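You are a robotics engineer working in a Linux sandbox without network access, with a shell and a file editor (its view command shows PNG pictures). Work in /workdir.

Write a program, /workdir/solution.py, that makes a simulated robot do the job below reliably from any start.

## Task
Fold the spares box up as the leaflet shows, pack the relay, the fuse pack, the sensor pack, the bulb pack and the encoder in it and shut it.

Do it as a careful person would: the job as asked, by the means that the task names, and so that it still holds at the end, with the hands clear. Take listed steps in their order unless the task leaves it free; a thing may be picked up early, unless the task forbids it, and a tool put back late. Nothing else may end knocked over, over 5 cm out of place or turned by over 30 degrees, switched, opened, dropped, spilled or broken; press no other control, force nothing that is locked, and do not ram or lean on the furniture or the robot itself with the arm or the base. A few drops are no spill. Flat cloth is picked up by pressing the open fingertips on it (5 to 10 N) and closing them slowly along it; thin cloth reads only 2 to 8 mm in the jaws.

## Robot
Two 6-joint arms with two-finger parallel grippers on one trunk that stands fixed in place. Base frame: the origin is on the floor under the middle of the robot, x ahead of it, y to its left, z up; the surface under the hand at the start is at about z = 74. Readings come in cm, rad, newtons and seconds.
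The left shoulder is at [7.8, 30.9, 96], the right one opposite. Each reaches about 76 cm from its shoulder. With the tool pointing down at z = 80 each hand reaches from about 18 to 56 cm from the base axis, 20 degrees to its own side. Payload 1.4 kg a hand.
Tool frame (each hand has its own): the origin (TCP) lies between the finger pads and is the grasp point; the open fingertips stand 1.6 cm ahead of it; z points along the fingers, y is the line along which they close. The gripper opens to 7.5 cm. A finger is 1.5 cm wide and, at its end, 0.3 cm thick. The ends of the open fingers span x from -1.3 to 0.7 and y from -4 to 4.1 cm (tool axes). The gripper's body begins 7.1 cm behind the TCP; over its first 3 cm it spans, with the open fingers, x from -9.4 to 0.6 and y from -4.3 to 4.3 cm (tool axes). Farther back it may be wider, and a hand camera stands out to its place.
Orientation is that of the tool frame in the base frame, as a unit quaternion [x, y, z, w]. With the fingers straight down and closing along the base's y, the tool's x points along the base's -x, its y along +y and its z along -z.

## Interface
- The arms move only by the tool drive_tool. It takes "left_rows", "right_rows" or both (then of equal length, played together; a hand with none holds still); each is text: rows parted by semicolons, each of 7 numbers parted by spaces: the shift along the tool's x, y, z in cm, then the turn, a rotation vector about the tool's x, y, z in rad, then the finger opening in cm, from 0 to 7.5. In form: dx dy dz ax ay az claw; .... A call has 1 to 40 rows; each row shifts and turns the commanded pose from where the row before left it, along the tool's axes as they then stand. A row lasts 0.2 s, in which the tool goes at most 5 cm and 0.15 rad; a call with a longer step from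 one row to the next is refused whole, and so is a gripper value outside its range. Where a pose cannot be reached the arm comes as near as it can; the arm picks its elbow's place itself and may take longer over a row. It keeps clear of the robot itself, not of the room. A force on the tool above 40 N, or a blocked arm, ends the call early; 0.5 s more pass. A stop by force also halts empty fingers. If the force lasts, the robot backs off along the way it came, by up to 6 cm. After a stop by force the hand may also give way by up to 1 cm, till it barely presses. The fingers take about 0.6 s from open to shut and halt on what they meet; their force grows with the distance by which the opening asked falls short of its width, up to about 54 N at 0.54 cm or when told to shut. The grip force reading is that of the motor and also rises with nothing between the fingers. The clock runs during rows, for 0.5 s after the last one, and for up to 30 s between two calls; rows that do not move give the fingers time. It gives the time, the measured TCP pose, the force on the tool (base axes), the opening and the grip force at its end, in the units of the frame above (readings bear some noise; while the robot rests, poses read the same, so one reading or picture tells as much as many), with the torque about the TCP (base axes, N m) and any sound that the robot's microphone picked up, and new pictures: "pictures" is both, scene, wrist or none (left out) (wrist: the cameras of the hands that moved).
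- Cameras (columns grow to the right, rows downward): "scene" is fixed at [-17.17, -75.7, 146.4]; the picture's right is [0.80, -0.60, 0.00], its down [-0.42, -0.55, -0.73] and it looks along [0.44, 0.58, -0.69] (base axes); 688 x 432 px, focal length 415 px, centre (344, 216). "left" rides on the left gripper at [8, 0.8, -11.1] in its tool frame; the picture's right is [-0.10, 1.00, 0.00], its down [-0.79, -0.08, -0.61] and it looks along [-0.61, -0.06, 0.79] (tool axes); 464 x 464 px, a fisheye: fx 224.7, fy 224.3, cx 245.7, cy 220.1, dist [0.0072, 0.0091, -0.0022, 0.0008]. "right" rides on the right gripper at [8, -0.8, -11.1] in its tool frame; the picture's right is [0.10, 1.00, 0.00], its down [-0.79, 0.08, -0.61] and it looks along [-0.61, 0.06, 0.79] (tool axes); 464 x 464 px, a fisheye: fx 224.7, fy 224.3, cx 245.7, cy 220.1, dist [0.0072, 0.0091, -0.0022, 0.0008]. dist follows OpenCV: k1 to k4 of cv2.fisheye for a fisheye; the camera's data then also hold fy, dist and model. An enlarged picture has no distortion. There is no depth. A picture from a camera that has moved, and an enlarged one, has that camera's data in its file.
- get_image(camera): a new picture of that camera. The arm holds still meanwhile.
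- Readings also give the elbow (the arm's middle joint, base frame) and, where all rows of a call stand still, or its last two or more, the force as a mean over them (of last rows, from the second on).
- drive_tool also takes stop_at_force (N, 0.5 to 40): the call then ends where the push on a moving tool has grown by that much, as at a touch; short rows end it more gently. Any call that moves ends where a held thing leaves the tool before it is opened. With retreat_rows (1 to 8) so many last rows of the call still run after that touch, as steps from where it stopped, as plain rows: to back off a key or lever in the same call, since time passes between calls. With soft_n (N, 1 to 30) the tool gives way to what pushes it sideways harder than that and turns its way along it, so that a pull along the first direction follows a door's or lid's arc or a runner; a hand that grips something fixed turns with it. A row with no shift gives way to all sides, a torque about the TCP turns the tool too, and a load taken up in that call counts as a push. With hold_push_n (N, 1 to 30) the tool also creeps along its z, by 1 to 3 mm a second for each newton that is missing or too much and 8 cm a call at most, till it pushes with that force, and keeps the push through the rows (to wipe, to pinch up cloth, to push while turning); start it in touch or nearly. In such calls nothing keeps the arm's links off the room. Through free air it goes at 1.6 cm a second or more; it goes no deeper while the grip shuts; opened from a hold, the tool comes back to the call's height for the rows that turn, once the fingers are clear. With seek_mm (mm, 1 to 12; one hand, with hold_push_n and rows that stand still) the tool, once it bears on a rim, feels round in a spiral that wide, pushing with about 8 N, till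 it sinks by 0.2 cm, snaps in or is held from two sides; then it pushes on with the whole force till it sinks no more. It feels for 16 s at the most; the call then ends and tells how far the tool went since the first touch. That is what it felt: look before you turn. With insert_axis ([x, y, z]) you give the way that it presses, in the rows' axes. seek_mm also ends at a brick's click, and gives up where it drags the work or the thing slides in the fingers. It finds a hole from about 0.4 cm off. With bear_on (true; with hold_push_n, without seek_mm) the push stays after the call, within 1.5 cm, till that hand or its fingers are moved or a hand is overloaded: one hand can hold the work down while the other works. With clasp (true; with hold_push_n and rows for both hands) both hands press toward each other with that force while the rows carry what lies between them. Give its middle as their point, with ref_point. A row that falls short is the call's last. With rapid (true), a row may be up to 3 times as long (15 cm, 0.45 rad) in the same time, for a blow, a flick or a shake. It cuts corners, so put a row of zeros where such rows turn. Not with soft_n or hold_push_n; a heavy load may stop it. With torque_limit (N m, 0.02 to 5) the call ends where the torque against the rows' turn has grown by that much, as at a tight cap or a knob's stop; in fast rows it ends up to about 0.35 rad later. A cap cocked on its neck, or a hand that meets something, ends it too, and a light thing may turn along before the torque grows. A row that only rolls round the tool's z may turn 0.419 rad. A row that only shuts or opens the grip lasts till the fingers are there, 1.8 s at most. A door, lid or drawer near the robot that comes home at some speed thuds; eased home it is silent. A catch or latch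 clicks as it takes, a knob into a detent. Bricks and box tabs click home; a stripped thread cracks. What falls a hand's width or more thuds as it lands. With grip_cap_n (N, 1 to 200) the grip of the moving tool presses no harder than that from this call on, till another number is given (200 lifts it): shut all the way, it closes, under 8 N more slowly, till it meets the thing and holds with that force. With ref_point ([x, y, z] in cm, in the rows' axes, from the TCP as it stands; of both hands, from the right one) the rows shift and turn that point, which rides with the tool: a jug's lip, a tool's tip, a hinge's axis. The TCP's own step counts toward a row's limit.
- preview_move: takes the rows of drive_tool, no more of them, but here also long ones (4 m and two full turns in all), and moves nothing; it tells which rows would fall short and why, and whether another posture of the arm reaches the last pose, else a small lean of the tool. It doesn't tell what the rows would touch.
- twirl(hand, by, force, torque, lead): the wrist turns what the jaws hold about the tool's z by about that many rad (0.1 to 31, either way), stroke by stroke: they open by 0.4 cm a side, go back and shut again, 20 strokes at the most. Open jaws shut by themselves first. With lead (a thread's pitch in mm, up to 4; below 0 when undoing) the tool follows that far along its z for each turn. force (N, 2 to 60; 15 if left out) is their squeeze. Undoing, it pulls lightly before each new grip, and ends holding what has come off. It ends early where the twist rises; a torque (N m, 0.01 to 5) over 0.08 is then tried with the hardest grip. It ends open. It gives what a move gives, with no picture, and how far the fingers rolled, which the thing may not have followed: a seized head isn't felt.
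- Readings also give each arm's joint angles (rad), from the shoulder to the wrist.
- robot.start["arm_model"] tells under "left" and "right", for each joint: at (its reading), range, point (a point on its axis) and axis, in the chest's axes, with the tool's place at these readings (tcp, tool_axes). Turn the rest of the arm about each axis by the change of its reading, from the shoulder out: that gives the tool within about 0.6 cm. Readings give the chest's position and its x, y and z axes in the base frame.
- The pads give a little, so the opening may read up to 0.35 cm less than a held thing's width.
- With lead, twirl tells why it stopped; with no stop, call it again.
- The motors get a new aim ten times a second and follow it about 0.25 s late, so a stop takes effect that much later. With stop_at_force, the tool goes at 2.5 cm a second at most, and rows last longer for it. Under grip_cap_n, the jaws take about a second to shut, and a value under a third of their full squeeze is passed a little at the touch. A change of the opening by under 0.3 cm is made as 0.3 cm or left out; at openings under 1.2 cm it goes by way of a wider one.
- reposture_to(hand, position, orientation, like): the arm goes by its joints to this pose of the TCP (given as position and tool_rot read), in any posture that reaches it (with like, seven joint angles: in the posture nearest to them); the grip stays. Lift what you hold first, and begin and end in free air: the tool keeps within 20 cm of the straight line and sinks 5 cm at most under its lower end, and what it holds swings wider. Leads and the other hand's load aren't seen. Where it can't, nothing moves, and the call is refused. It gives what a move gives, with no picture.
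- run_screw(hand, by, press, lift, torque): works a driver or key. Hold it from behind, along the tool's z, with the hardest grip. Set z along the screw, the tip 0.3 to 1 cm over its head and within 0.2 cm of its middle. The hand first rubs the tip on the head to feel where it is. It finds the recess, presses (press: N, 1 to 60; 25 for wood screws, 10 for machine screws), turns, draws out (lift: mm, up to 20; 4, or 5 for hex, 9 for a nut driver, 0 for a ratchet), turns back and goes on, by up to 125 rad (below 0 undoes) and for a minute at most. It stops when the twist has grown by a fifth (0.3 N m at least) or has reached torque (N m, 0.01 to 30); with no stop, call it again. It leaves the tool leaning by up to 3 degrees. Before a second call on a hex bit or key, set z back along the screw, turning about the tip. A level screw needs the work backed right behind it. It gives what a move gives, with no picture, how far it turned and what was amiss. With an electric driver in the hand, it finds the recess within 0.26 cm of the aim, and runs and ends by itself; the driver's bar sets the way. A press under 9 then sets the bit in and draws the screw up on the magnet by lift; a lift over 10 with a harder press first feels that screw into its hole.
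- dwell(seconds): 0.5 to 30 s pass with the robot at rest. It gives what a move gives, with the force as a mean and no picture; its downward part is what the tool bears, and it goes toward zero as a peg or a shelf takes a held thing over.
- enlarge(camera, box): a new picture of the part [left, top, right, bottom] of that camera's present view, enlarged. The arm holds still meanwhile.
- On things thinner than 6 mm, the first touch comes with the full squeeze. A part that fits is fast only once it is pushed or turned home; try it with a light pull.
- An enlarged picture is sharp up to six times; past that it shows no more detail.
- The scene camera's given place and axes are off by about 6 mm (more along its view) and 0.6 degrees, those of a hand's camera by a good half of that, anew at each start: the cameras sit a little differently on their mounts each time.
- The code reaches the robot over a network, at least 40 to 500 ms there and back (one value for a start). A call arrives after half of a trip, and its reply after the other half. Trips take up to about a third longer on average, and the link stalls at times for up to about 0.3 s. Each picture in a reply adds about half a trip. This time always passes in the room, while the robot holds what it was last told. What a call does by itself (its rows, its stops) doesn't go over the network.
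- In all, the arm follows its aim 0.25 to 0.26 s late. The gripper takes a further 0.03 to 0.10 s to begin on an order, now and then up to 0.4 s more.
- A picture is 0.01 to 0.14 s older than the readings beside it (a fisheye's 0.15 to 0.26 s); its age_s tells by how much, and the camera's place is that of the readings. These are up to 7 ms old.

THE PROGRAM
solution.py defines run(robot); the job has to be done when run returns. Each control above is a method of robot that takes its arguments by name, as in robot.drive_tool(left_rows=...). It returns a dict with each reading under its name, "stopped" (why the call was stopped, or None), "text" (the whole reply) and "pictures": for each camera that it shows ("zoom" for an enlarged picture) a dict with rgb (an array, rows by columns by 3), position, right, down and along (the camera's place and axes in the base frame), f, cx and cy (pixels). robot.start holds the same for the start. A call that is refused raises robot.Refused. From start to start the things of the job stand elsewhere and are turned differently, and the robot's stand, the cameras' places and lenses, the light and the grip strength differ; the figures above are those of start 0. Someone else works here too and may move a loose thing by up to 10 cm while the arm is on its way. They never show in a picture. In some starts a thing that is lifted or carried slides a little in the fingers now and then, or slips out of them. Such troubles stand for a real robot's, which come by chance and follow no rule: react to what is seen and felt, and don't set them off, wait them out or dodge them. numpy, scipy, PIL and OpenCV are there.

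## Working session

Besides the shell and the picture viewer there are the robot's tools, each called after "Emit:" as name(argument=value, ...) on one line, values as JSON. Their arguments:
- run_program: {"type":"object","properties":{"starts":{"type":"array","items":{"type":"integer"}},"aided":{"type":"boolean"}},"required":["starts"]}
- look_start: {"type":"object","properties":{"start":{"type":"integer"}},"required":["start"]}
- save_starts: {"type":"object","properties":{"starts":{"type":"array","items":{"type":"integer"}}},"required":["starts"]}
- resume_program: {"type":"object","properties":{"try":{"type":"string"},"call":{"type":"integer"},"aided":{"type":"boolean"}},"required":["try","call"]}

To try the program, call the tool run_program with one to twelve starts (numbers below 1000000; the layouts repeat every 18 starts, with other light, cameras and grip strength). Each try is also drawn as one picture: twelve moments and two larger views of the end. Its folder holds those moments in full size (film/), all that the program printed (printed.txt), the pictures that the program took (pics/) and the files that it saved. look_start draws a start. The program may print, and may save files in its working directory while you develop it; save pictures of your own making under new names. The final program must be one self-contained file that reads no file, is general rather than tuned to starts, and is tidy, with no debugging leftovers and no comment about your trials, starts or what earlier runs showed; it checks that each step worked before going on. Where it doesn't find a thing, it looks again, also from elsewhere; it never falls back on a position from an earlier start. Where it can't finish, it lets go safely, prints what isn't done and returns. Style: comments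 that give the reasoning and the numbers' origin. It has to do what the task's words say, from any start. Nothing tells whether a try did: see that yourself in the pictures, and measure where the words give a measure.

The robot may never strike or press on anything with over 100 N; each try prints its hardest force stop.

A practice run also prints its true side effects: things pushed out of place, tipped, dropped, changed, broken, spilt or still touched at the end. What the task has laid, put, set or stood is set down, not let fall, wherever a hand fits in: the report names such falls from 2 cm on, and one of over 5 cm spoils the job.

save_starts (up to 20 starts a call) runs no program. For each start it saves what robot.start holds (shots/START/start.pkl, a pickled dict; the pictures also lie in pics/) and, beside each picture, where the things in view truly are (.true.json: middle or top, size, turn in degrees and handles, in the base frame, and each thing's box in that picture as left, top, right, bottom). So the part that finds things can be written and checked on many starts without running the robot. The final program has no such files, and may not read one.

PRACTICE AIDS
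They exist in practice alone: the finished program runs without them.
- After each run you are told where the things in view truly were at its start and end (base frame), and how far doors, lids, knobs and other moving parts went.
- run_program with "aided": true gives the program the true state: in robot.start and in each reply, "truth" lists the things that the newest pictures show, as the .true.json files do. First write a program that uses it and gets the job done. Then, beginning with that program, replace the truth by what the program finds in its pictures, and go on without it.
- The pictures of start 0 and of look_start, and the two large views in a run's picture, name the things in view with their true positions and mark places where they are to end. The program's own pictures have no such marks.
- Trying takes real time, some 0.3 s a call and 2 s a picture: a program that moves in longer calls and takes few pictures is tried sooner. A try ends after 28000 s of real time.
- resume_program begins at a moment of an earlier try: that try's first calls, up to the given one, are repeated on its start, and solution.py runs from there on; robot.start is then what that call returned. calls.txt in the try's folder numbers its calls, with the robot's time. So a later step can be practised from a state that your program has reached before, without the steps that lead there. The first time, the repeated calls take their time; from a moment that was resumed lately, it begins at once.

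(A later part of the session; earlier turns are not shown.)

```bash
cd /workdir && cat dev2/hooks.py dev2/x6.py dev2/x2.py
```

```text
# ======================================================================== development hooks
import re, pickle, glob, os, time, traceback
np.set_printoptions(precision=2, suppress=True, linewidth=220)
import builtins
_LOG=open('log.txt','w',buffering=1)
def print(*a,**k): builtins.print(*a,**k,file=_LOG)
SHORT={'front wall':'front','wall top':'top','inner wall':'inner','back wall':'back','lid flap':'flap','left lid wing':'left wing','right lid wing':'right wing'}
ABBR=lambda n:n.replace('right ','R').replace('left ','L').replace('front ear','fe').replace('back ear','be')
class Spy:
    """counts the calls, keeps the truth"""
    def __init__(s, robot):
        s.ff=None; s._r=robot; s.start=robot.start; s.Refused=robot.Refused; s.n=0; s.truth={}; s.fresh={}; s.t=0; s.note(robot.start)
    def note(s, r):
        s.t=r.get('time_s',s.t)
        if r.get('truth'):
            s.fresh={t['name']:t for t in r['truth']}; s.truth.update(s.fresh)
        for l in r.get('text','').split('\n'):
            if l and not re.match(r'(left_|right_|(left|right) joints allow|stops so far|time_s|chest|picture|truth|stopped)',l): print('   [%d] %s'%(s.n,l[:170]))
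        for l in r.get('text','').split('\n'):
            if re.search('click|sound|thud|hear',l): print('   [%d] SOUND %s'%(s.n,l[:170]),[k for k in r if 'sound' in k])
        if r.get('stopped'): print('   [%d] STOP %s'%(s.n,r['stopped'][:170]),getattr(s,'ff',None),r.get('left_force'),r.get('right_force'))
        s.ff=(r.get('left_force'),r.get('right_force'))
    def __getattr__(s, k):
        f=getattr(s._r,k)
        def g(**kw):
            r=f(**kw); s.n+=1; s.note(r); return r
        return g
    def angles(s, fresh=True):
        return {SHORT.get(n[11:],n[11:]):t['now'] for n,t in (s.fresh if fresh else s.truth).items() if n.startswith('spares box ') and 'now' in t}
    def base(s):
        t=s.truth.get('spares box'); return t and (*t['centre'],t['yaw'],t['tilt'])
    def say(s, tag=''):
        print('  T[%d %.0fs] %s'%(s.n,s.t,tag), s.base(), ' '.join('%s=%.0f'%(ABBR(n),a) for n,a in s.angles().items() if abs(a)>.7))
def save(job, tag):
    H=job if isinstance(job,Hands) else job.hands
    spy=H.robot; H.robot=None
    def plain(o):
        if isinstance(o,(Hands,Arm,Room,Box)) or type(o).__name__ in('Job','Item'): return ('#obj',type(o).__name__,plain(o.__dict__))
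        if isinstance(o,View): return None
        if isinstance(o,dict): return {k:plain(v) for k,v in o.items() if k not in('pictures','truth')}
        if isinstance(o,list): return [plain(v) for v in o]
        return o
    pickle.dump((spy.n,spy.t,tag,H.now['left_joint angles'],H.now['right_joint angles'],spy.truth,plain(job)),open('ck_%d_%s.pkl'%(spy.n,tag.replace(' ','_')),'wb'))
    H.robot=spy; print('CK',spy.n,tag,'%.0fs'%spy.t)
def build(o):
    if isinstance(o,tuple) and len(o)==3 and isinstance(o[0],str) and o[0]=='#obj':
        x=object.__new__(globals()[o[1]]); x.__dict__.update(build(o[2])); return x
    if isinstance(o,dict): return {k:build(v) for k,v in o.items()}
    if isinstance(o,list): return [build(v) for v in o]
    return o
def restore(spy):
    st=spy.start; best=None
    for f in sorted(glob.glob('/workdir/runs/*/ck_*.pkl'),reverse=True)[:600]:
        c=pickle.load(open(f,'rb'))
        d=abs(c[1]-st['time_s'])*.01+norm(np.array(c[3])-st['left_joint angles'])+norm(np.array(c[4])-st['right_joint angles'])
        if best is None or d<best[0]: best=(d,f,c)
    d,f,c=best; print('restored',f,'%.3f'%d)
    job=build(c[6]); H=job if isinstance(job,Hands) else job.hands
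    H.__dict__.setdefault('adrift',set())
    H.robot=spy; H.now.update(st); spy.n=c[0]; spy.truth={**c[5],**spy.truth}
    return job,c[2]
def room_picture(r,box,name):
    im=np.zeros(GRID.shape,np.uint8);im[r.inland>0]=(160,90,60);im[r.things]=(0,200,0);im[r.to_tall==0]=(255,255,255)
    c=np.clip(np.round((box.cloud()[:,:2]-CORNER)/CELL).astype(int),0,[219,319]);im[c[:,0],c[:,1]]=(0,200,255)
    cv2.imwrite(name,im[::-1,::-1])
def _tell(s,way,tag):
    H=s.hands;h=way.hand;spy=H.robot;op=H.opening(h)
    M=inv(s.box.base@way.frame)@H.pose(h)
    print('     %s: in'%tag,apply(M,way.finger(op,-1)),'out',apply(M,way.finger(op,1)),'tilt %.1f op %.2f g%.0f'%(atan(M[0,2],-M[2,2]),op,H.now[h+'_gripper_force']),'F',np.round(H.now[h+'_force']).astype(int),end='')
    if spy.lastpic==spy.n: spy.say()
    else: print()
Job.tell=_tell
_note=Spy.note
def note(s,r):
    _note(s,r)
    if r.get('pictures'): s.lastpic=s.n
Spy.note=note
_look=Job.look
def look(s,h,ranges={},slack=1.0,**kw):
    before=s.box;spy=s.hands.robot;t0=time.process_time()
    ok=_look(s,h,ranges,slack,**kw);H=s.hands;b=s.box;t=spy.angles(False)
    pickle.dump(dict(pic=dict(H.now['pictures'][h]),T=H.arm[h].camera(H.joints(h)),base=before.base,angles=before.angles,ranges=ranges,slack=slack,truth=t,fresh=spy.angles(),tbase=spy.base(),after=(b.base,b.angles)),open('look_%03d.pkl'%spy.n,'wb'))
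    D=inv(before.base)@b.base
    print('  look[%d %.0fs]'%(spy.n,spy.t),h[0],'ok' if ok else 'BAD','d',D[:3,3],'%.1f'%heading(D),'at',b.base[:2,3].round(1),'%.0f'%heading(b.base),'true',spy.base(),' '.join('%s=%.0f/%s'%(ABBR(n),b[n],'%.0f'%t[n]+('' if n in spy.angles() else '?') if n in t else '?') for n in NAMES if abs(b[n])>1 or abs(t.get(n,0))>1),'cpu%.1f'%(time.process_time()-t0))
    if getattr(spy,'cheat',False): H.box=b.bent({n:a for n,a in spy.angles().items() if n in ranges})
    return ok
Job.look=look
def begin(robot):
    spy=Spy(robot)
    if robot.start['time_s']>0:
        job,tag=restore(spy)
        if isinstance(job,Hands):
            H=job;job=object.__new__(Job);job.hands=H
        return job,tag
    job=Job(spy);survey(job.hands);save(job,'survey');return job,'survey'

def _tuck(self, lid, opening):
    x, _, z = self.tips[np.searchsorted(self.angles, lid)]
    return self.at(min(lid - 60, 14), opening, x, z, 1)
Shut.tuck2=_tuck
def shut(self, hold=SETTING):
    hands = self.hands
    way, holder = self.both(lambda: combinations(Shut, self.box, **dict(ASTRIDE, station=[-2.5, 0, 2.5]), tilt=[-42, -34, -26]),
                            lambda: self.pins(4.8 * Z - 7.8 * Y, [(x, -7.82, 4.85) for x in (-2.5, 0, 2.5)], 10))
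    h = way.hand
    self.push_up(way)
    alone, near, lands = np.searchsorted(way.angles, [way.ALONE, 69, 77])
    self.shove(way, way.bent, alone, 12, 3, pictures="both")
    hands.box = self.box.bent({"back": 90, "lid": way.ALONE})
    self.let_go(holder)
    hands.follow(holder.hand, self.box.base @ holder.poses[0] @ pose(p=-6 * Z), step=3)
    hands.travel(holder.hand, PARKED[holder.hand], alone=True)
    self.look(h, {"lid": (35, 65)}, 2)
    self.shove(way, alone, near, 6, 3, pictures="both", tries=1)
    hands.box = self.box.bent({"lid": 69})
    self.look(h, {"lid": (60, 76)}, 1)
    base = self.box.base
    hands.settle(h, base @ way.tuck2(69, OPEN), within=.2, pictures="both"); self.tell(way, "tilted")
    self.look(h, {"lid": (60, 76)}, 1)
    base = self.box.base
    depth = lambda: apply(inv(base) @ hands.pose(h), way.finger(hands.opening(h), 1))[2]
    hands.follow(h, [base @ way.tuck2(70, 6.6), base @ way.tuck2(71, 5.9)], [6.6, 5.9], step=1, still=1, pictures="both", grip_cap_n=8); self.tell(way, "touch")
    for opening, force in ((5.9, 1), (5.55, 3), (5.2, 4), (4.85, 5), (4.5, 5)):
        hands.follow(h, base @ way.tuck2(77, opening), opening, (-force * Z, way.finger(opening, 1)), step=1, still=1, pictures="both")
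        self.tell(way, "tuck %.1f" % opening)
        if depth() < way.tips[lands, 2] - .3:
            break
    o = hands.opening(h)
    hands.follow(h, base @ way.tuck2(80, o + 1.2), o + 1.2, (-3 * Z, way.finger(o + 1.2, 1)), step=1, pictures="both"); self.tell(way, "eased")
    hands.follow(h, base @ way.path[np.searchsorted(way.angles, 84)], OPEN, (-2 * Z, way.finger(OPEN, 1)), step=1, pictures="both")
    self.tell(way, "opened")
    for force in (2, 5, 9, 14):
        hands.follow(h, base @ way.path[-1], OPEN, (-force * Z, way.points[-1]), still=1, step=1, pictures="both")
        self.tell(way, "pressed %d" % force)
    for hold in (0, 30):
        hands.follow(h, base @ way.path[-1], OPEN, (-8 * Z, way.points[-1]), still=1, step=1, pictures="both")
        hands.wait(hold)
        for up in (0, 1, 3, 8):
            hands.follow(h, raised(base @ way.path[-1], up), step=1, pictures="both")
            self.tell(way, "free %d" % up)
        hands.wait(15)
        hands.follow(h, raised(base @ way.path[-1], 14), pictures="both"); self.tell(way, "later")
        self.look(h, {"lid": (30, 93), "back": (40, 93)}, 2)
        base = self.box.base
        hands.follow(h, raised(base @ way.path[-1], 3))
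    hands.park(h)
    hands.robot.get_image(camera="scene"); hands.robot.say("end")
def run(robot):
    job,tag=begin(robot)
    try: shut(job)
    except Exception: print(traceback.format_exc()[-900:])

EARS=('left back ear','right back ear','left front ear','right front ear')
def run(robot):
    job,tag=begin(robot);job.hands.robot.cheat=True
    try:
        if tag=='survey':
            job.hands.park('left')
            for name in ('right side','left side'): job.fold(name,82,149)
            save(job,'sides');tag='sides'
        if tag=='sides':
            for name in EARS:
                for k in range(2):
                    if job.box[name]<78: job.poke(name)
            save(job,'ears');tag='ears'
        if tag=='ears':
            for k in range(2):
                if job.box['front']<18: job.lift()
            save(job,'lifted');tag='lifted'
        if tag=='lifted':
            job.straighten('left side');job.straighten('right side');save(job,'straight');tag='straight'
        if tag=='straight':
            for k in range(3):
                if job.box['front']<80: job.roll()
            job.seat()
            save(job,'rolled');tag='rolled'
        if tag=='rolled':
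            for name in ('right wing','left wing','flap'): job.fold(name,80,156)
            save(job,'wings');tag='wings'
        if tag=='wings':
            for k in range(2):
                if job.box['back']<14: job.raise_lid()
            save(job,'raised');tag='raised'
        if tag=='raised':
            job.shut()
            save(job,'shut1')
            if job.box['lid']<80: job.shut(120)
    except Exception: print(traceback.format_exc()[-900:])
```

```bash
cd /workdir && cat tools/common.py tools/i2.py tools/i3.py tools/t3.py tools/m.sh; ls runs | tail -30
```

```text
import sys,json,glob,pickle,time,numpy as np,cv2
np.set_printoptions(precision=2,suppress=True,linewidth=200)
def load_src(*names):
    g={}
    for n in names:
        f=glob.glob('/workdir/src/'+n+'*.py')[0]
        exec(compile(open(f).read(),f,'exec'),g)
    return g
def pic(path):
    d=json.load(open(path[:-4]+'.json'));d['rgb']=cv2.imread(path)[...,::-1].copy();return d
def sheet(ims,cols,path,scale=1):
    ims=[cv2.resize(i,None,fx=scale,fy=scale,interpolation=cv2.INTER_AREA) if scale!=1 else i for i in ims]
    h=max(i.shape[0] for i in ims);w=max(i.shape[1] for i in ims)
    W=np.zeros((h*((len(ims)+cols-1)//cols),w*cols,3),np.uint8)
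    for k,i in enumerate(ims): W[k//cols*h:k//cols*h+i.shape[0],k%cols*w:k%cols*w+i.shape[1]]=i
    cv2.imwrite(path,W[...,::-1])
def truth0(s):
    T={}
    for c in ['scene','left','right']:
        for t in json.load(open(f'/workdir/shots/{s}/pics/000_{c}.true.json'))['things']: T.setdefault(t['name'],t)
    return T
def start(s): return pickle.load(open(f'/workdir/shots/{s}/start.pkl','rb'))
from common import *
g=load_src('a','b','c','d','e');globals().update(g)
from multiprocessing import Pool
cv2.setNumThreads(1)
def views(run):
    d0=f'../runs/{run}/';s=int(run.split('start')[1]);st=start(s)
    c=pickle.load(open(glob.glob(d0+'ck_*_survey.pkl')[0],'rb'))[6];H=c[2]['hands'][2] if 'hands' in c[2] else c[2]
    arms={}
    for h in HANDS:
        a=object.__new__(Arm);a.__dict__.update(H['arm'][h][2]);arms[h]=a
    V=[]
    b=[arms[h].balls(arms[h].joints(st[h+'_joint angles']),OPEN) for h in HANDS]
    V.append(View(st['pictures']['scene'],camera_pose(st['pictures']['scene']),np.vstack([x[0] for x in b]),np.concatenate([x[1] for x in b])+2.5))
    for f in sorted(glob.glob(d0+'pics/*.png'))[3:19]:
        p=pic(f);a=arms[f.split('_')[-1][:-4]];cal=a.cal;a.cal=0*cal;q=a.solve(camera_pose(p)@inv(a.mount));a.cal=cal
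        c,r=a.balls(q,OPEN);V.append(View(p,a.camera(q),c,r+.5))
    return V,Box(H['box'][2]['base']),s,arms
def one(run):
    V,blank,s,_=views(run);T=truth0(s);room=Room(V,blank);items=[];out=run;t0=time.time()
    for n in SIZES:
        P=find_item(V,n,room,items)
        if P is not None: items.append(Item(n,P))
        off=blank.base[:2,3]-T['spares box']['centre'][:2]
        out+=' | '+n[:3]+(' none' if P is None else ' %s ?'%P[:2,3].round() if n not in T else ' %.1f %.0f'%(norm(P[:2,3]-off-T[n]['centre'][:2]),(heading(P)-T[n]['yaw']+90)%180-90))
        if n in T and abs(np.array(T[n]['size'])-SIZES[n]).max()>.05: out+='SIZE'
    room=Room(V,blank,items)
    im=np.zeros(GRID.shape,np.uint8);im[room.inland>0]=(60,90,160);im[room.things]=(0,200,0);im[room.to_tall==0]=(255,255,255)
    for P,col in [(blank.cloud(),(255,200,0))]+[(i.cloud(),(255,0,0)) for i in items]:
        c=np.clip(np.round((P[:,:2]-CORNER)/CELL).astype(int),0,[219,319]);im[c[:,0],c[:,1]]=col
    return out+' %.1fs'%(time.time()-t0),im[::-1,::-1][:180,20:260]
RUNS=['045_start%d'%s for s in (0,1,2,4,6,9,11,14)]+['036_start%d'%s for s in (3,5,8,17)]
if __name__=='__main__':
    R=Pool(2).map(one,RUNS)
    for r in R: print(r[0])
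    sheet([r[1] for r in R],4,'../pics/a.png',2)
from i2 import *
ims=[]
for run,n in [('045_start0','relay'),('045_start4','relay'),('045_start4','sensor pack'),('045_start9','sensor pack'),('045_start11','encoder'),('045_start14','encoder'),('036_start3','encoder'),('045_start2','encoder')]:
    V,blank,s,_=views(run);T=truth0(s)
    if n not in T: print(run,'no truth');continue
    c=np.array(T[n]['centre']);R=[]
    for v in V:
        px=v.pixel(c);d=norm(c-v.T[:3,3])
        if 10<min(px) and px[0]<v.light.shape[1]-10 and px[1]<v.light.shape[0]-10 and v.light[int(px[1]),int(px[0])]>8:
            f=spot(v,n,lambda p:norm(p[:2]-c[:2])<5);R.append((d,v,px,f))
    R.sort(key=lambda r:r[0]);print(run,n,c,[(round(r[0]),[round(float(f[0]),1) for f in r[3]]) for r in R])
    for d,v,px,f in (R*4)[:4]:
        r=int(v.focal[0]*6/d);own,fits=likeness(v,n)
        for im in (v.rgb,np.dstack([own*255,(fits+1)*127,v.blind*255])):
            ims.append(cv2.resize(cv2.getRectSubPix(np.clip(im,0,255).astype(np.uint8),(2*r,2*r),tuple(map(float,px))),(100,100)))
sheet(ims,16,'../pics/a.png')
from common import *
import os;os.chdir('/tmp')
exec(open('/workdir/solution.py').read());print=builtins.print
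class Done(Exception): pass
for s in sys.argv[1:]:
    c=pickle.load(open(glob.glob(f'/workdir/runs/{s}/ck_*_survey.pkl')[0],'rb'));H=build(c[6])
    if isinstance(H,Hands): job=object.__new__(Job);job.hands=H
    else: job=H;H=job.hands
    print('=====',s,H.box.base[:2,3],'%.0f'%heading(H.box.base))
    def draw(way,goal): print('  draw',way.name,way.hand,way.station,way.sign,way.lean,goal[:2,3]-H.box.base[:2,3],'%.0f'%wrapped(heading(goal)-heading(H.box.base)));H.box=Box(goal,H.box.angles)
    def once(way,last): H.box=H.box.bent({way.name:84})
    def travel(h,q,*a,**k): raise Done
    job.draw=draw;job.fold_once=once;H.travel=travel
    def step(f,after,*a):
        t0=time.time()
        try: f(*a)
        except Done: pass
        except Failed as e: print('  FAILED',e)
        H.box=H.box.bent(after)
        if time.time()-t0>4: print('     %.1f s'%(time.time()-t0))
    for name in ('right side','left side','right side'): step(job.fold,{},name,70,149)
    for name in EARS: step(job.poke,{name:80},name)
    step(job.lift,{'front':22})
    step(job.straighten,{},'left side');step(job.roll,{n: 90 for n in ("front", "top", "inner", "right side", "left side", "right front ear", "left front ear")})
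    for name in ('right wing','left wing','flap'): step(job.fold,{},name,70,156);print('' if H.box[name]>70 else 'NO '+name,end='')
    step(job.raise_lid,{'back':20})
    step(job.shut,{})
#!/bin/bash
# m.sh RUN [from-pattern] [names to drop]
sed -n "/${2:-.}/,\$p" /workdir/runs/$1/log.txt | sed -E "s/ at \[[^)]*\)//; s/\([0-9., -]*\)//; s/(${3:-zzz})=[-0-9/?]*//g; s/; the commanded pose.*//; s/ \(the readings are.*//; s/stopped in //; s/cpu0\.[0-9]//; s/ +/ /g" | grep -v -E "SOUND|\^\^|^ File |^Traceback" | cut -c1-220
029_start17
030_start17
031_start17
032_start17
033_start17
034_start17
035_start17
036_start11
036_start17
036_start3
036_start5
036_start6
036_start8
037_start17
038_start17
039_start17
040_start17
041_start17
042_start17
043_start17
044_start17
045_start0
045_start1
045_start11
045_start14
045_start2
045_start4
045_start6
045_start9
046_start17
```

```bash
cd /workdir && tools/m.sh 045_start0 | cut -c1-260 | head -150
```

```text
CK 36 survey 93s
Fold right side right -5 1 15 42 inset 2.08
 look[39 105s] r ok d [ 0.05 -0.35 0.02] 0.2 
 look[49 131s] r ok d [ 0.15 -0.05 -0.01] -0.0 Rside=3/0 
Fold right side right -5 1 15 42 inset 2.08
 look[59 159s] r ok d [-0.07 0.01 0.03] -0.4 Rside=27/26 
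Fold right side right -5 1 15 42 inset 2.59
 look[71 183s] r ok d [-0.06 0.08 -0.02] -0.2 Rside=48/47 
Fold right side right -2.5 1 15 42 inset 3.63
 [77] STOP row 18 (right hand): the held thing left the tool
 look[80 201s] r ok d [-0.05 -0.34 -0.02] -2.9 Rside=114/71 
Fold right side right -2.5 1 0 42 inset 5.32
 look[90 230s] r ok d [0.33 0.54 0.01] 0.0 Rside=100/71 Rfe=1/0 
Fold right side right -5 1 0 42 inset 5.33
 look[98 258s] r ok d [-0.04 -0.06 -0. ] 0.0 Rside=99/71 Rfe=2/0 Rbe=1/0 
Fold left side right 0 -1 0 42 inset 2.08
 look[100 262s] r ok d [-2.28 0.29 0.07] 0.2 Rside=71/71 Rfe=2/0? Rbe=1/0? 
 [106] STOP row 1 (right hand): the force on the tool passed its limit at 40 N
 look[111 284s] r ok d [0.75 0.44 0. ] -0.5 Rside=70/71? Rfe=1/0? Rbe=1/0? Lside=25/26 
Fold left side right 0 -1 0 42 inset 2.59
 look[124 309s] r ok d [ 0.16 0.07 -0.06] -0.0 Rside=70/71 Rfe=1/0? Rbe=1/0? Lside=47/47 
Fold left side right -2.5 -1 0 42 inset 3.64
 [130] STOP row 19 (right hand): the held thing left the tool
 look[133 327s] r ok d [0.15 0.95 0. ] 2.3 front=2/0 Rside=70/70 Rbe=1/0? Lside=97/71 
Fold left side right -5 -1 0 42 inset 5.31
 look[144 357s] r ok d [-0.13 0.1 -0.02] 0.1 front=3/0 Rside=70/70 Rbe=1/0? Lside=105/74 cpu1.5
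Fold left side right -5 -1 0 42 inset 5.53
 look[153 385s] r ok d [ 0.01 0.15 -0. ] 0.2 front=3/0 Rside=70/70 Rbe=1/0? Lside=106/74 
Fold left side right -5 -1 0 42 inset 5.57
 look[161 412s] r ok d [-0. 0.03 -0. ] 0.2 front=3/0 top=1/-0 Rside=69/70 Rbe=1/0? Lside=106/74 cpu1.5
CK 161 sides 412s
Poke left back ear right cost 0.5 holder [-4. -4. 0.15] 1.6
 [168] STOP row 20 (left hand): the arm was blocked (hand on something outside)
 [169] STOP row 18 (left hand): the arm was blocked (hand on something outside)
 [170] STOP row 15 (left hand): the arm was blocked (hand on something outside)
ke, name, hand=HANDS, facing=range, share=[1, .66, .33, 0]),
 lambda: self.pins(corner / 3, [(x, y, .15) for x in for y in (-4, 0, 4)]))
 self.bear(holder.hand, self.box.base @ raised(holder.poses[1], -.2), holder.point, holder.force, 2.5 * high * self.box.base[:3, 1])
 raise Failed("the %s hand can't bear on the card" % h)
<run_path>.Failed: the left hand can't bear on the card
```

```bash
cd /workdir && for s in 1 2 4 6; do echo "=== $s"; tools/m.sh 045_start$s | cut -c1-230 | grep -v "goal " | head -70; done
```

```text
=== 1
CK 36 survey 88s
Fold right side right 0 -1 0 35 inset 2.08
 look[39 100s] r ok d [ 0.09 -0.03 -0.01] -0.1 
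 look[49 124s] r ok d [-0.1 0.16 0. ] -0.3 Rside=21/21 
Fold right side right -2.5 -1 0 35 inset 2.39
 look[60 146s] r ok d [-0.3 0.05 0.01] -0.3 Rside=35/34 
Fold right side right -5 -1 0 35 inset 2.93
 look[70 176s] r ok d [-0. -0.04 -0.02] 0.1 Rside=80/80 
Fold right side right -5 -1 0 35 inset 5.60
 look[80 205s] r ok d [-0.19 0.01 0.02] -0.3 Rside=83/83 
Fold left side right -5 1 0 42 inset 2.08
 look[82 210s] r ok d [-0.02 -0.37 -0.14] 0.2 Rside=85/83 
 look[93 238s] r ok d [0.36 0.09 0.07] 0.9 Rside=86/83 Lside=8/7 
Fold left side right -5 1 0 42 inset 2.12
 [99] STOP row 15 (right hand): the arm was blocked
 look[102 261s] r ok d [0.82 0.08 0.05] 1.7 front=-1/0 Rside=86/83 Lside=29/27 
Fold left side right -5 1 0 42 inset 2.61
 look[113 293s] r ok d [ 0.28 0.03 -0.01] 0.5 Rside=86/83 Lside=81/80 Lfe=-1/-1 Lbe=1/-1 
Fold left side right -2.5 1 0 42 inset 5.60
 [119] STOP row 21 (right hand): the held thing left the tool
 look[122 311s] r ok d [1.11 0.2 0.02] 1.6 Rside=86/83 Lside=83/82 Lfe=-1/-1 Lbe=1/-1 
Fold left side right -2.5 1 0 42 inset 5.60
 [129] STOP row 21 (right hand): the held thing left the tool
 look[132 331s] r ok d [ 1.88 -0.27 0.01] 2.9 front=-1/0 Rside=86/82 Rbe=-1/-1? Lside=83/82 Lfe=-3/-3 Lbe=1/-3 
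CK 132 sides 331s
draw left side right -3 1 0 [ 35.34 -23.33] -139
 look[142 355s] r ok d [-0.06 0.45 -0.03] -0.3 front=-1/0 Rside=86/82 Rbe=-1/-1? Lside=84/83 Lfe=-3/-3 Lbe=0/-3 
Poke left back ear right cost 0.2 holder [-4. 0. 0.15] 1.4
 [149] STOP row 22 (left hand): the arm was blocked
 [150] STOP row 19 (left hand): the arm was blocked
 [151] STOP row 15 (left hand): the arm was blocked
ke, name, hand=HANDS, facing=range, share=[1, .66, .33, 0]),
 lambda: self.pins(corner / 3, [(x, y, .15) for x in for y in (-4, 0, 4)]))
 self.bear(holder.hand, self.box.base @ raised(holder.poses[1], -.2), holder.point, holder.force, 2.5 * high * self.box.base[:3, 1])
 raise Failed("the %s hand can't bear on the card" % h)
<run_path>.Failed: the left hand can't bear on the card

=== 2
CK 36 survey 90s
Fold right side left -5 -1 30 42 inset 2.08
 look[39 103s] l ok d [0.1 0.08 0.07] -0.2 
 look[49 130s] l ok d [-0.1 0.08 -0.04] -0.4 Rside=30/29 cpu1.6
Fold right side left -5 -1 30 42 inset 2.68
 look[59 163s] l ok d [-0.12 0.1 0. ] -0.0 Rside=81/81 Lside=1/-0 cpu1.0
Fold right side left -5 -1 30 35 inset 5.60
 look[69 194s] l ok d [ 0.17 -0.03 -0.03] -0.1 Rside=84/83 
draw right side right 3 -1 0 [46.4 -3.8] -141
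 look[72 204s] r ok d [ 0.34 -0.36 -0.03] 0.9 Rside=85/83 
 look[79 215s] r ok d [ 0.23 -0.05 0.01] 0.6 Rside=85/83 
Fold left side left -5 1 -15 42 inset 2.08
 look[82 223s] l ok d [-0.47 0.63 0.08] -0.9 Rside=85/83 Lbe=1/0 
 look[93 252s] l ok d [-0.41 -0.06 0.03] 0.3 Rside=83/83 Lside=11/10 Lbe=1/0 
Fold left side left -5 1 -15 42 inset 2.15
 look[105 282s] l ok d [ 0.5 -0.01 -0.02] 1.1 Rside=82/83 Lside=31/31 Lbe=1/0 
Fold left side left -5 1 -15 42 inset 2.76
 look[115 313s] l ok d [ 0.16 -0.17 -0.05] 0.3 Rside=82/83 Lside=77/77 Lbe=1/0 
Fold left side left -5 1 -15 42 inset 5.60
 look[125 342s] l ok d [ 0.2 -0.38 -0.05] 0.4 Rside=82/83 Lside=84/83 Lbe=1/-0 
CK 125 sides 342s
 if job.box[name]<78: job.poke(name)
 way, holder = self.both(lambda: combinations(Poke, name, hand=HANDS, facing=range, share=[1, .66, .33, 0]),
 lambda: self.pins(corner / 3, [(x, y, .15) for x in for y in (-4, 0, 4)]))
 raise Failed("no way to get both hands to the " + ways[0].name)
<run_path>.Failed: no way to get both hands to the left back ear

=== 4
left bad 94 155
CK 36 survey 74s
Fold right side right 5 -1 0 28 inset 2.08
 look[39 84s] r ok d [ 0.18 -0.11 0. ] 0.1 
 look[49 102s] r ok d [ 0.09 -0.05 0.01] 0.1 Rside=19/18 cpu1.6
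Fold right side right 5 -1 0 28 inset 2.32
 look[59 121s] r ok d [ 0.03 0.06 -0. ] -0.2 Rside=28/28 
Fold right side right 5 -1 0 28 inset 2.65
 look[68 149s] r ok d [ 0.01 -0.07 0.02] 0.1 Rside=68/67 
Fold right side right 5 -1 0 28 inset 5.03
 look[76 174s] r ok d [-0.04 0.02 -0.02] -0.0 Rside=79/79 
Fold right side right 5 -1 0 28 inset 5.60
 look[86 202s] r ok d [-0.18 -0.04 0. ] -0.1 Rside=82/82 
Fold left side right 2.5 1 15 42 inset 2.08
 look[88 206s] r ok d [-0.04 0.16 -0.15] -0.2 Rside=84/82? 
 [95] STOP row 15 (right hand): the arm was blocked (hand on something outside)
 look[98 223s] r ok d [ 0.35 -0.01 0.05] -0.0 Rside=84/82 Lside=25/23 
Fold left side right 5 1 0 42 inset 2.46
 look[101 226s] r ok d [-0.1 0.02 0.01] 0.2 Rside=85/82 Lside=23/23 
 [108] STOP row 13 (right hand): the arm was blocked (hand on something outside)
 look[111 242s] r ok d [1.8 0.11 0.05] -0.3 Rside=86/82 Lside=37/35 
Fold left side right 5 1 0 42 inset 2.93
 look[114 245s] r ok d [-0.06 0.03 0.01] 0.1 Rside=86/82 Lside=35/35 
 [119] STOP row 29 (right hand): the arm was blocked (hand on something outside)
 look[122 262s] r BAD d [0. 0. 0.] 0.0 Rside=86/81 Lside=35/64 
Fold left side right 5 1 0 42 inset 4.82
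 look[125 266s] r ok d [ 2.47 -0.07 0.02] -1.2 Rside=86/81 Lside=65/64 
 [130] STOP row 23 (right hand): the held thing left the tool
 look[133 281s] r ok d [ 1.34 -0.22 0.01] -0.4 Rside=86/81 Lside=75/74 Lfe=-0/-4 Lbe=1/-4 
Fold left side right 5 1 0 42 inset 5.55
 [139] STOP row 22 (right hand): the arm was blocked (hand on something outside)
 look[142 298s] r ok d [ 1.03 -0.18 -0. ] 0.5 Rside=86/81 Lside=76/75 Lfe=-0/-4 Lbe=0/-4 cpu1.0
Fold left side right 5 1 0 42 inset 5.60
 look[151 326s] r ok d [ 0.17 1.07 -0.01] -1.1 back=-2/0 lid=-1/-0 Rside=86/81 Lside=108/86 Lfe=-0/-12 Lbe=0/-12 
CK 151 sides 326s
draw left side right 3 1 0 [ 35.3 -23.47] 164
 look[162 364s] r BAD d [0. 0. 0.] 0.0 back=-2/-0 lid=-1/0 Rside=86/81 Lside=86/86 Lfe=-0/-11 Lbe=0/-12 
Poke left back ear right cost 0.5 holder [ 0. -4. 0.15] 1.7
 [170] STOP row 20 (left hand): the arm was blocked (hand on something outside)
 [171] STOP row 16 (left hand): the arm was blocked (hand on something outside)
 holder at [ 1.6 -3.88 -0.76]
 look[173 393s] r ok d [ 0.2 -0.72 -0. ] 0.2 Rside=86/81 Lside=87/86 Lfe=-0/-11 Lbe=0/-12 
 look[185 421s] r ok d [ 0.02 -0.1 0. ] -0.0 Rside=86/81 Lside=80/79 Lfe=-0/-11 Lbe=88/88 cpu2.1
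draw left side right 3 1 0 [ 35.17 -20.6 ] -148
 look[191 464s] r ok d [-0.12 -0.42 0. ] -0.0 Rside=86/81 Lside=79/79 Lfe=-0/-11 Lbe=88/88 
 [195] heard: thud, thud
 look[200 476s] r ok d [ 0.43 0.07 -0.05] 0.7 Rside=86/81 Lside=81/87 Lfe=-0/-11 Lbe=88/88 
Poke right back ear right cost 0.5 holder [0. 0. 0.15] 1.2
 [207] STOP row 20 (left hand): the arm was blocked (hand on something outside)
 [208] STOP row 17 (left hand): the arm was blocked (hand on something outside)
 holder at [ 1.47 -0.88 -0.7 ]
 look[210 506s] r ok d [0.09 0.46 0.05] -0.3 Rside=85/81 Rwing=-1/0 Lside=81/87 Lfe=-0/-11? Lbe=88/88 
 look[221 534s] r ok d [-0.2 -0.15 0.01] -0.7 Rside=79/77 Rbe=85/86 Rwing=-1/0 Lside=81/86 Lfe=-0/-11? Lbe=87/88 cpu2.3
draw right side right 3 -1 0 [ 33.28 -19.06] -140
 look[227 575s] r ok d [ 0.1 -0.16 -0.1 ] 0.7 Rside=79/77 Rbe=87/86 Lside=83/86 Lfe=-0/-11? Lbe=88/88 
 look[234 584s] r ok d [ 0.41 0.47 -0.06] 0.5 Rside=80/82 Rbe=86/86 Lside=84/86 Lfe=-0/-11? Lbe=89/88 
draw right side right 3 -1 0 [ 33.1 -21.82] -140
 look[242 620s] r ok d [ 0.04 -0.09 -0.08] 0.1 back=1/-0 Rside=82/82 Rbe=86/86 Lside=86/86 Lfe=-0/-11? Lbe=89/88 
Poke left front ear left cost 0.8 holder [-4. 0. 0.15] 0.8
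 holder at [-3.88 0.2 -0.02]
 look[248 634s] l BAD d [0. 0. 0.] 0.0 back=1/0 Rside=82/82 Rbe=86/86 Lside=86/86 Lfe=-0/-11 Lbe=89/88 
 look[260 660s] l ok d [-0.22 0.31 0.08] 0.3 back=2/0 Rside=82/82 Rbe=86/86 Lside=79/78 Lfe=79/80 Lbe=89/88 cpu1.5
draw right side right 3 -1 0 [ 43.14 -15.9 ] -91
 look[264 695s] r ok d [ 0.34 -0.21 -0.08] -0.0 back=1/0 Rside=84/82 Rbe=86/86 Lside=79/78 Lfe=80/80? Lbe=89/88 
 look[272 707s] r ok d [0.37 0.33 0.05] 0.1 lid=-1/-0 Rside=85/82 Rbe=86/86 Lside=78/78 Lfe=81/80? Lbe=89/88 
Poke right front ear right cost 1.1 holder [0. 0. 0.15] 1.6
 [278] STOP row 20 (left hand): the arm was blocked (hand on something outside)
 holder at [ 0.04 -1.32 -1.03]
 look[280 728s] r ok d [-0.17 -0.21 -0.04] -0.4 lid=-1/-0? Rside=82/82 Rbe=86/86 Lside=78/78 Lfe=80/80 Lbe=89/88 
 look[292 754s] r ok d [-0.03 0.22 -0.04] 0.1 lid=-1/-0? Rside=80/78 Rfe=80/80 Rbe=87/86? Lside=79/78 Lfe=79/80 Lbe=89/88 cpu1.8
=== 6
CK 36 survey 89s
Fold right side right 5 1 0 35 inset 2.08
 look[39 101s] r ok d [ 0.07 -0.17 -0. ] 0.2 
 look[50 125s] r ok d [0.2 0.11 0.03] 0.0 Rside=14/14 cpu1.5
Fold right side right 5 1 0 35 inset 2.23
 look[61 144s] r ok d [-0.23 -0.16 0. ] -0.0 Rside=29/29 Lfe=1/-0? 
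Fold right side right 5 1 0 35 inset 2.68
 look[71 172s] r ok d [-0.06 -0.04 -0.02] -0.1 Rside=77/77 Lfe=1/-0? 
Fold right side right 5 1 0 28 inset 5.60
 look[81 198s] r ok d [-2. 0.39 -0.02] 0.2 front=1/0 Rside=77/77 Lfe=1/-0? 
Fold right side right 5 1 0 28 inset 5.60
 look[91 225s] r ok d [0.01 0.09 0.01] -0.0 front=1/0 Rside=82/81 Lfe=1/-0? 
Fold right side right 5 1 0 28 inset 5.60
 look[101 252s] r ok d [-0.23 -0.16 0.01] -0.2 front=1/0 Rside=83/83 Rfe=-1/-1 Rbe=-1/-1 Lfe=1/-0? 
draw right side right 3 1 0 [39.37 -9.8 ] -176
 look[111 265s] r ok d [ 0.05 -0.15 -0.02] -0.1 Rside=83/83 Rfe=-1/-1 Rbe=-1/-1 Lfe=1/-0? 
Fold left side right 5 -1 0 42 inset 2.08
 look[113 268s] r ok d [-0.19 0.33 0.01] -0.1 Rside=83/83? Rfe=-1/-1? Rbe=-1/-1? Lfe=1/0 
 [120] STOP row 15 (right hand): the arm was blocked
 look[123 289s] r ok d [0.02 0.04 0.03] 0.0 front=1/0 Rside=83/83 Rfe=-1/-1? Rbe=-0/-1? Lside=22/21 
Fold left side right 5 -1 0 42 inset 2.40
 look[136 312s] r ok d [ 0.44 -0.03 0. ] -0.1 Rside=82/82? Rfe=-1/-1? Rbe=-0/-1? Lside=34/33 
Fold left side right 5 -1 0 42 inset 2.87
 for name in ('right side','left side'): job.fold(name,82,149)
 self.fold_once(way, last)
 self.approach(way, OPEN)
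 hands.travel(h, goal, claw, grip_cap_n=200)
 raise Failed("the %s hand did not get to its place %s" % (h, np.degrees(self.joints(h) - self.aim[h])))
<run_path>.Failed: the right hand did not get to its place [ 2.82 -17.42 4.28 -10.68 -6.85 0.25]
```

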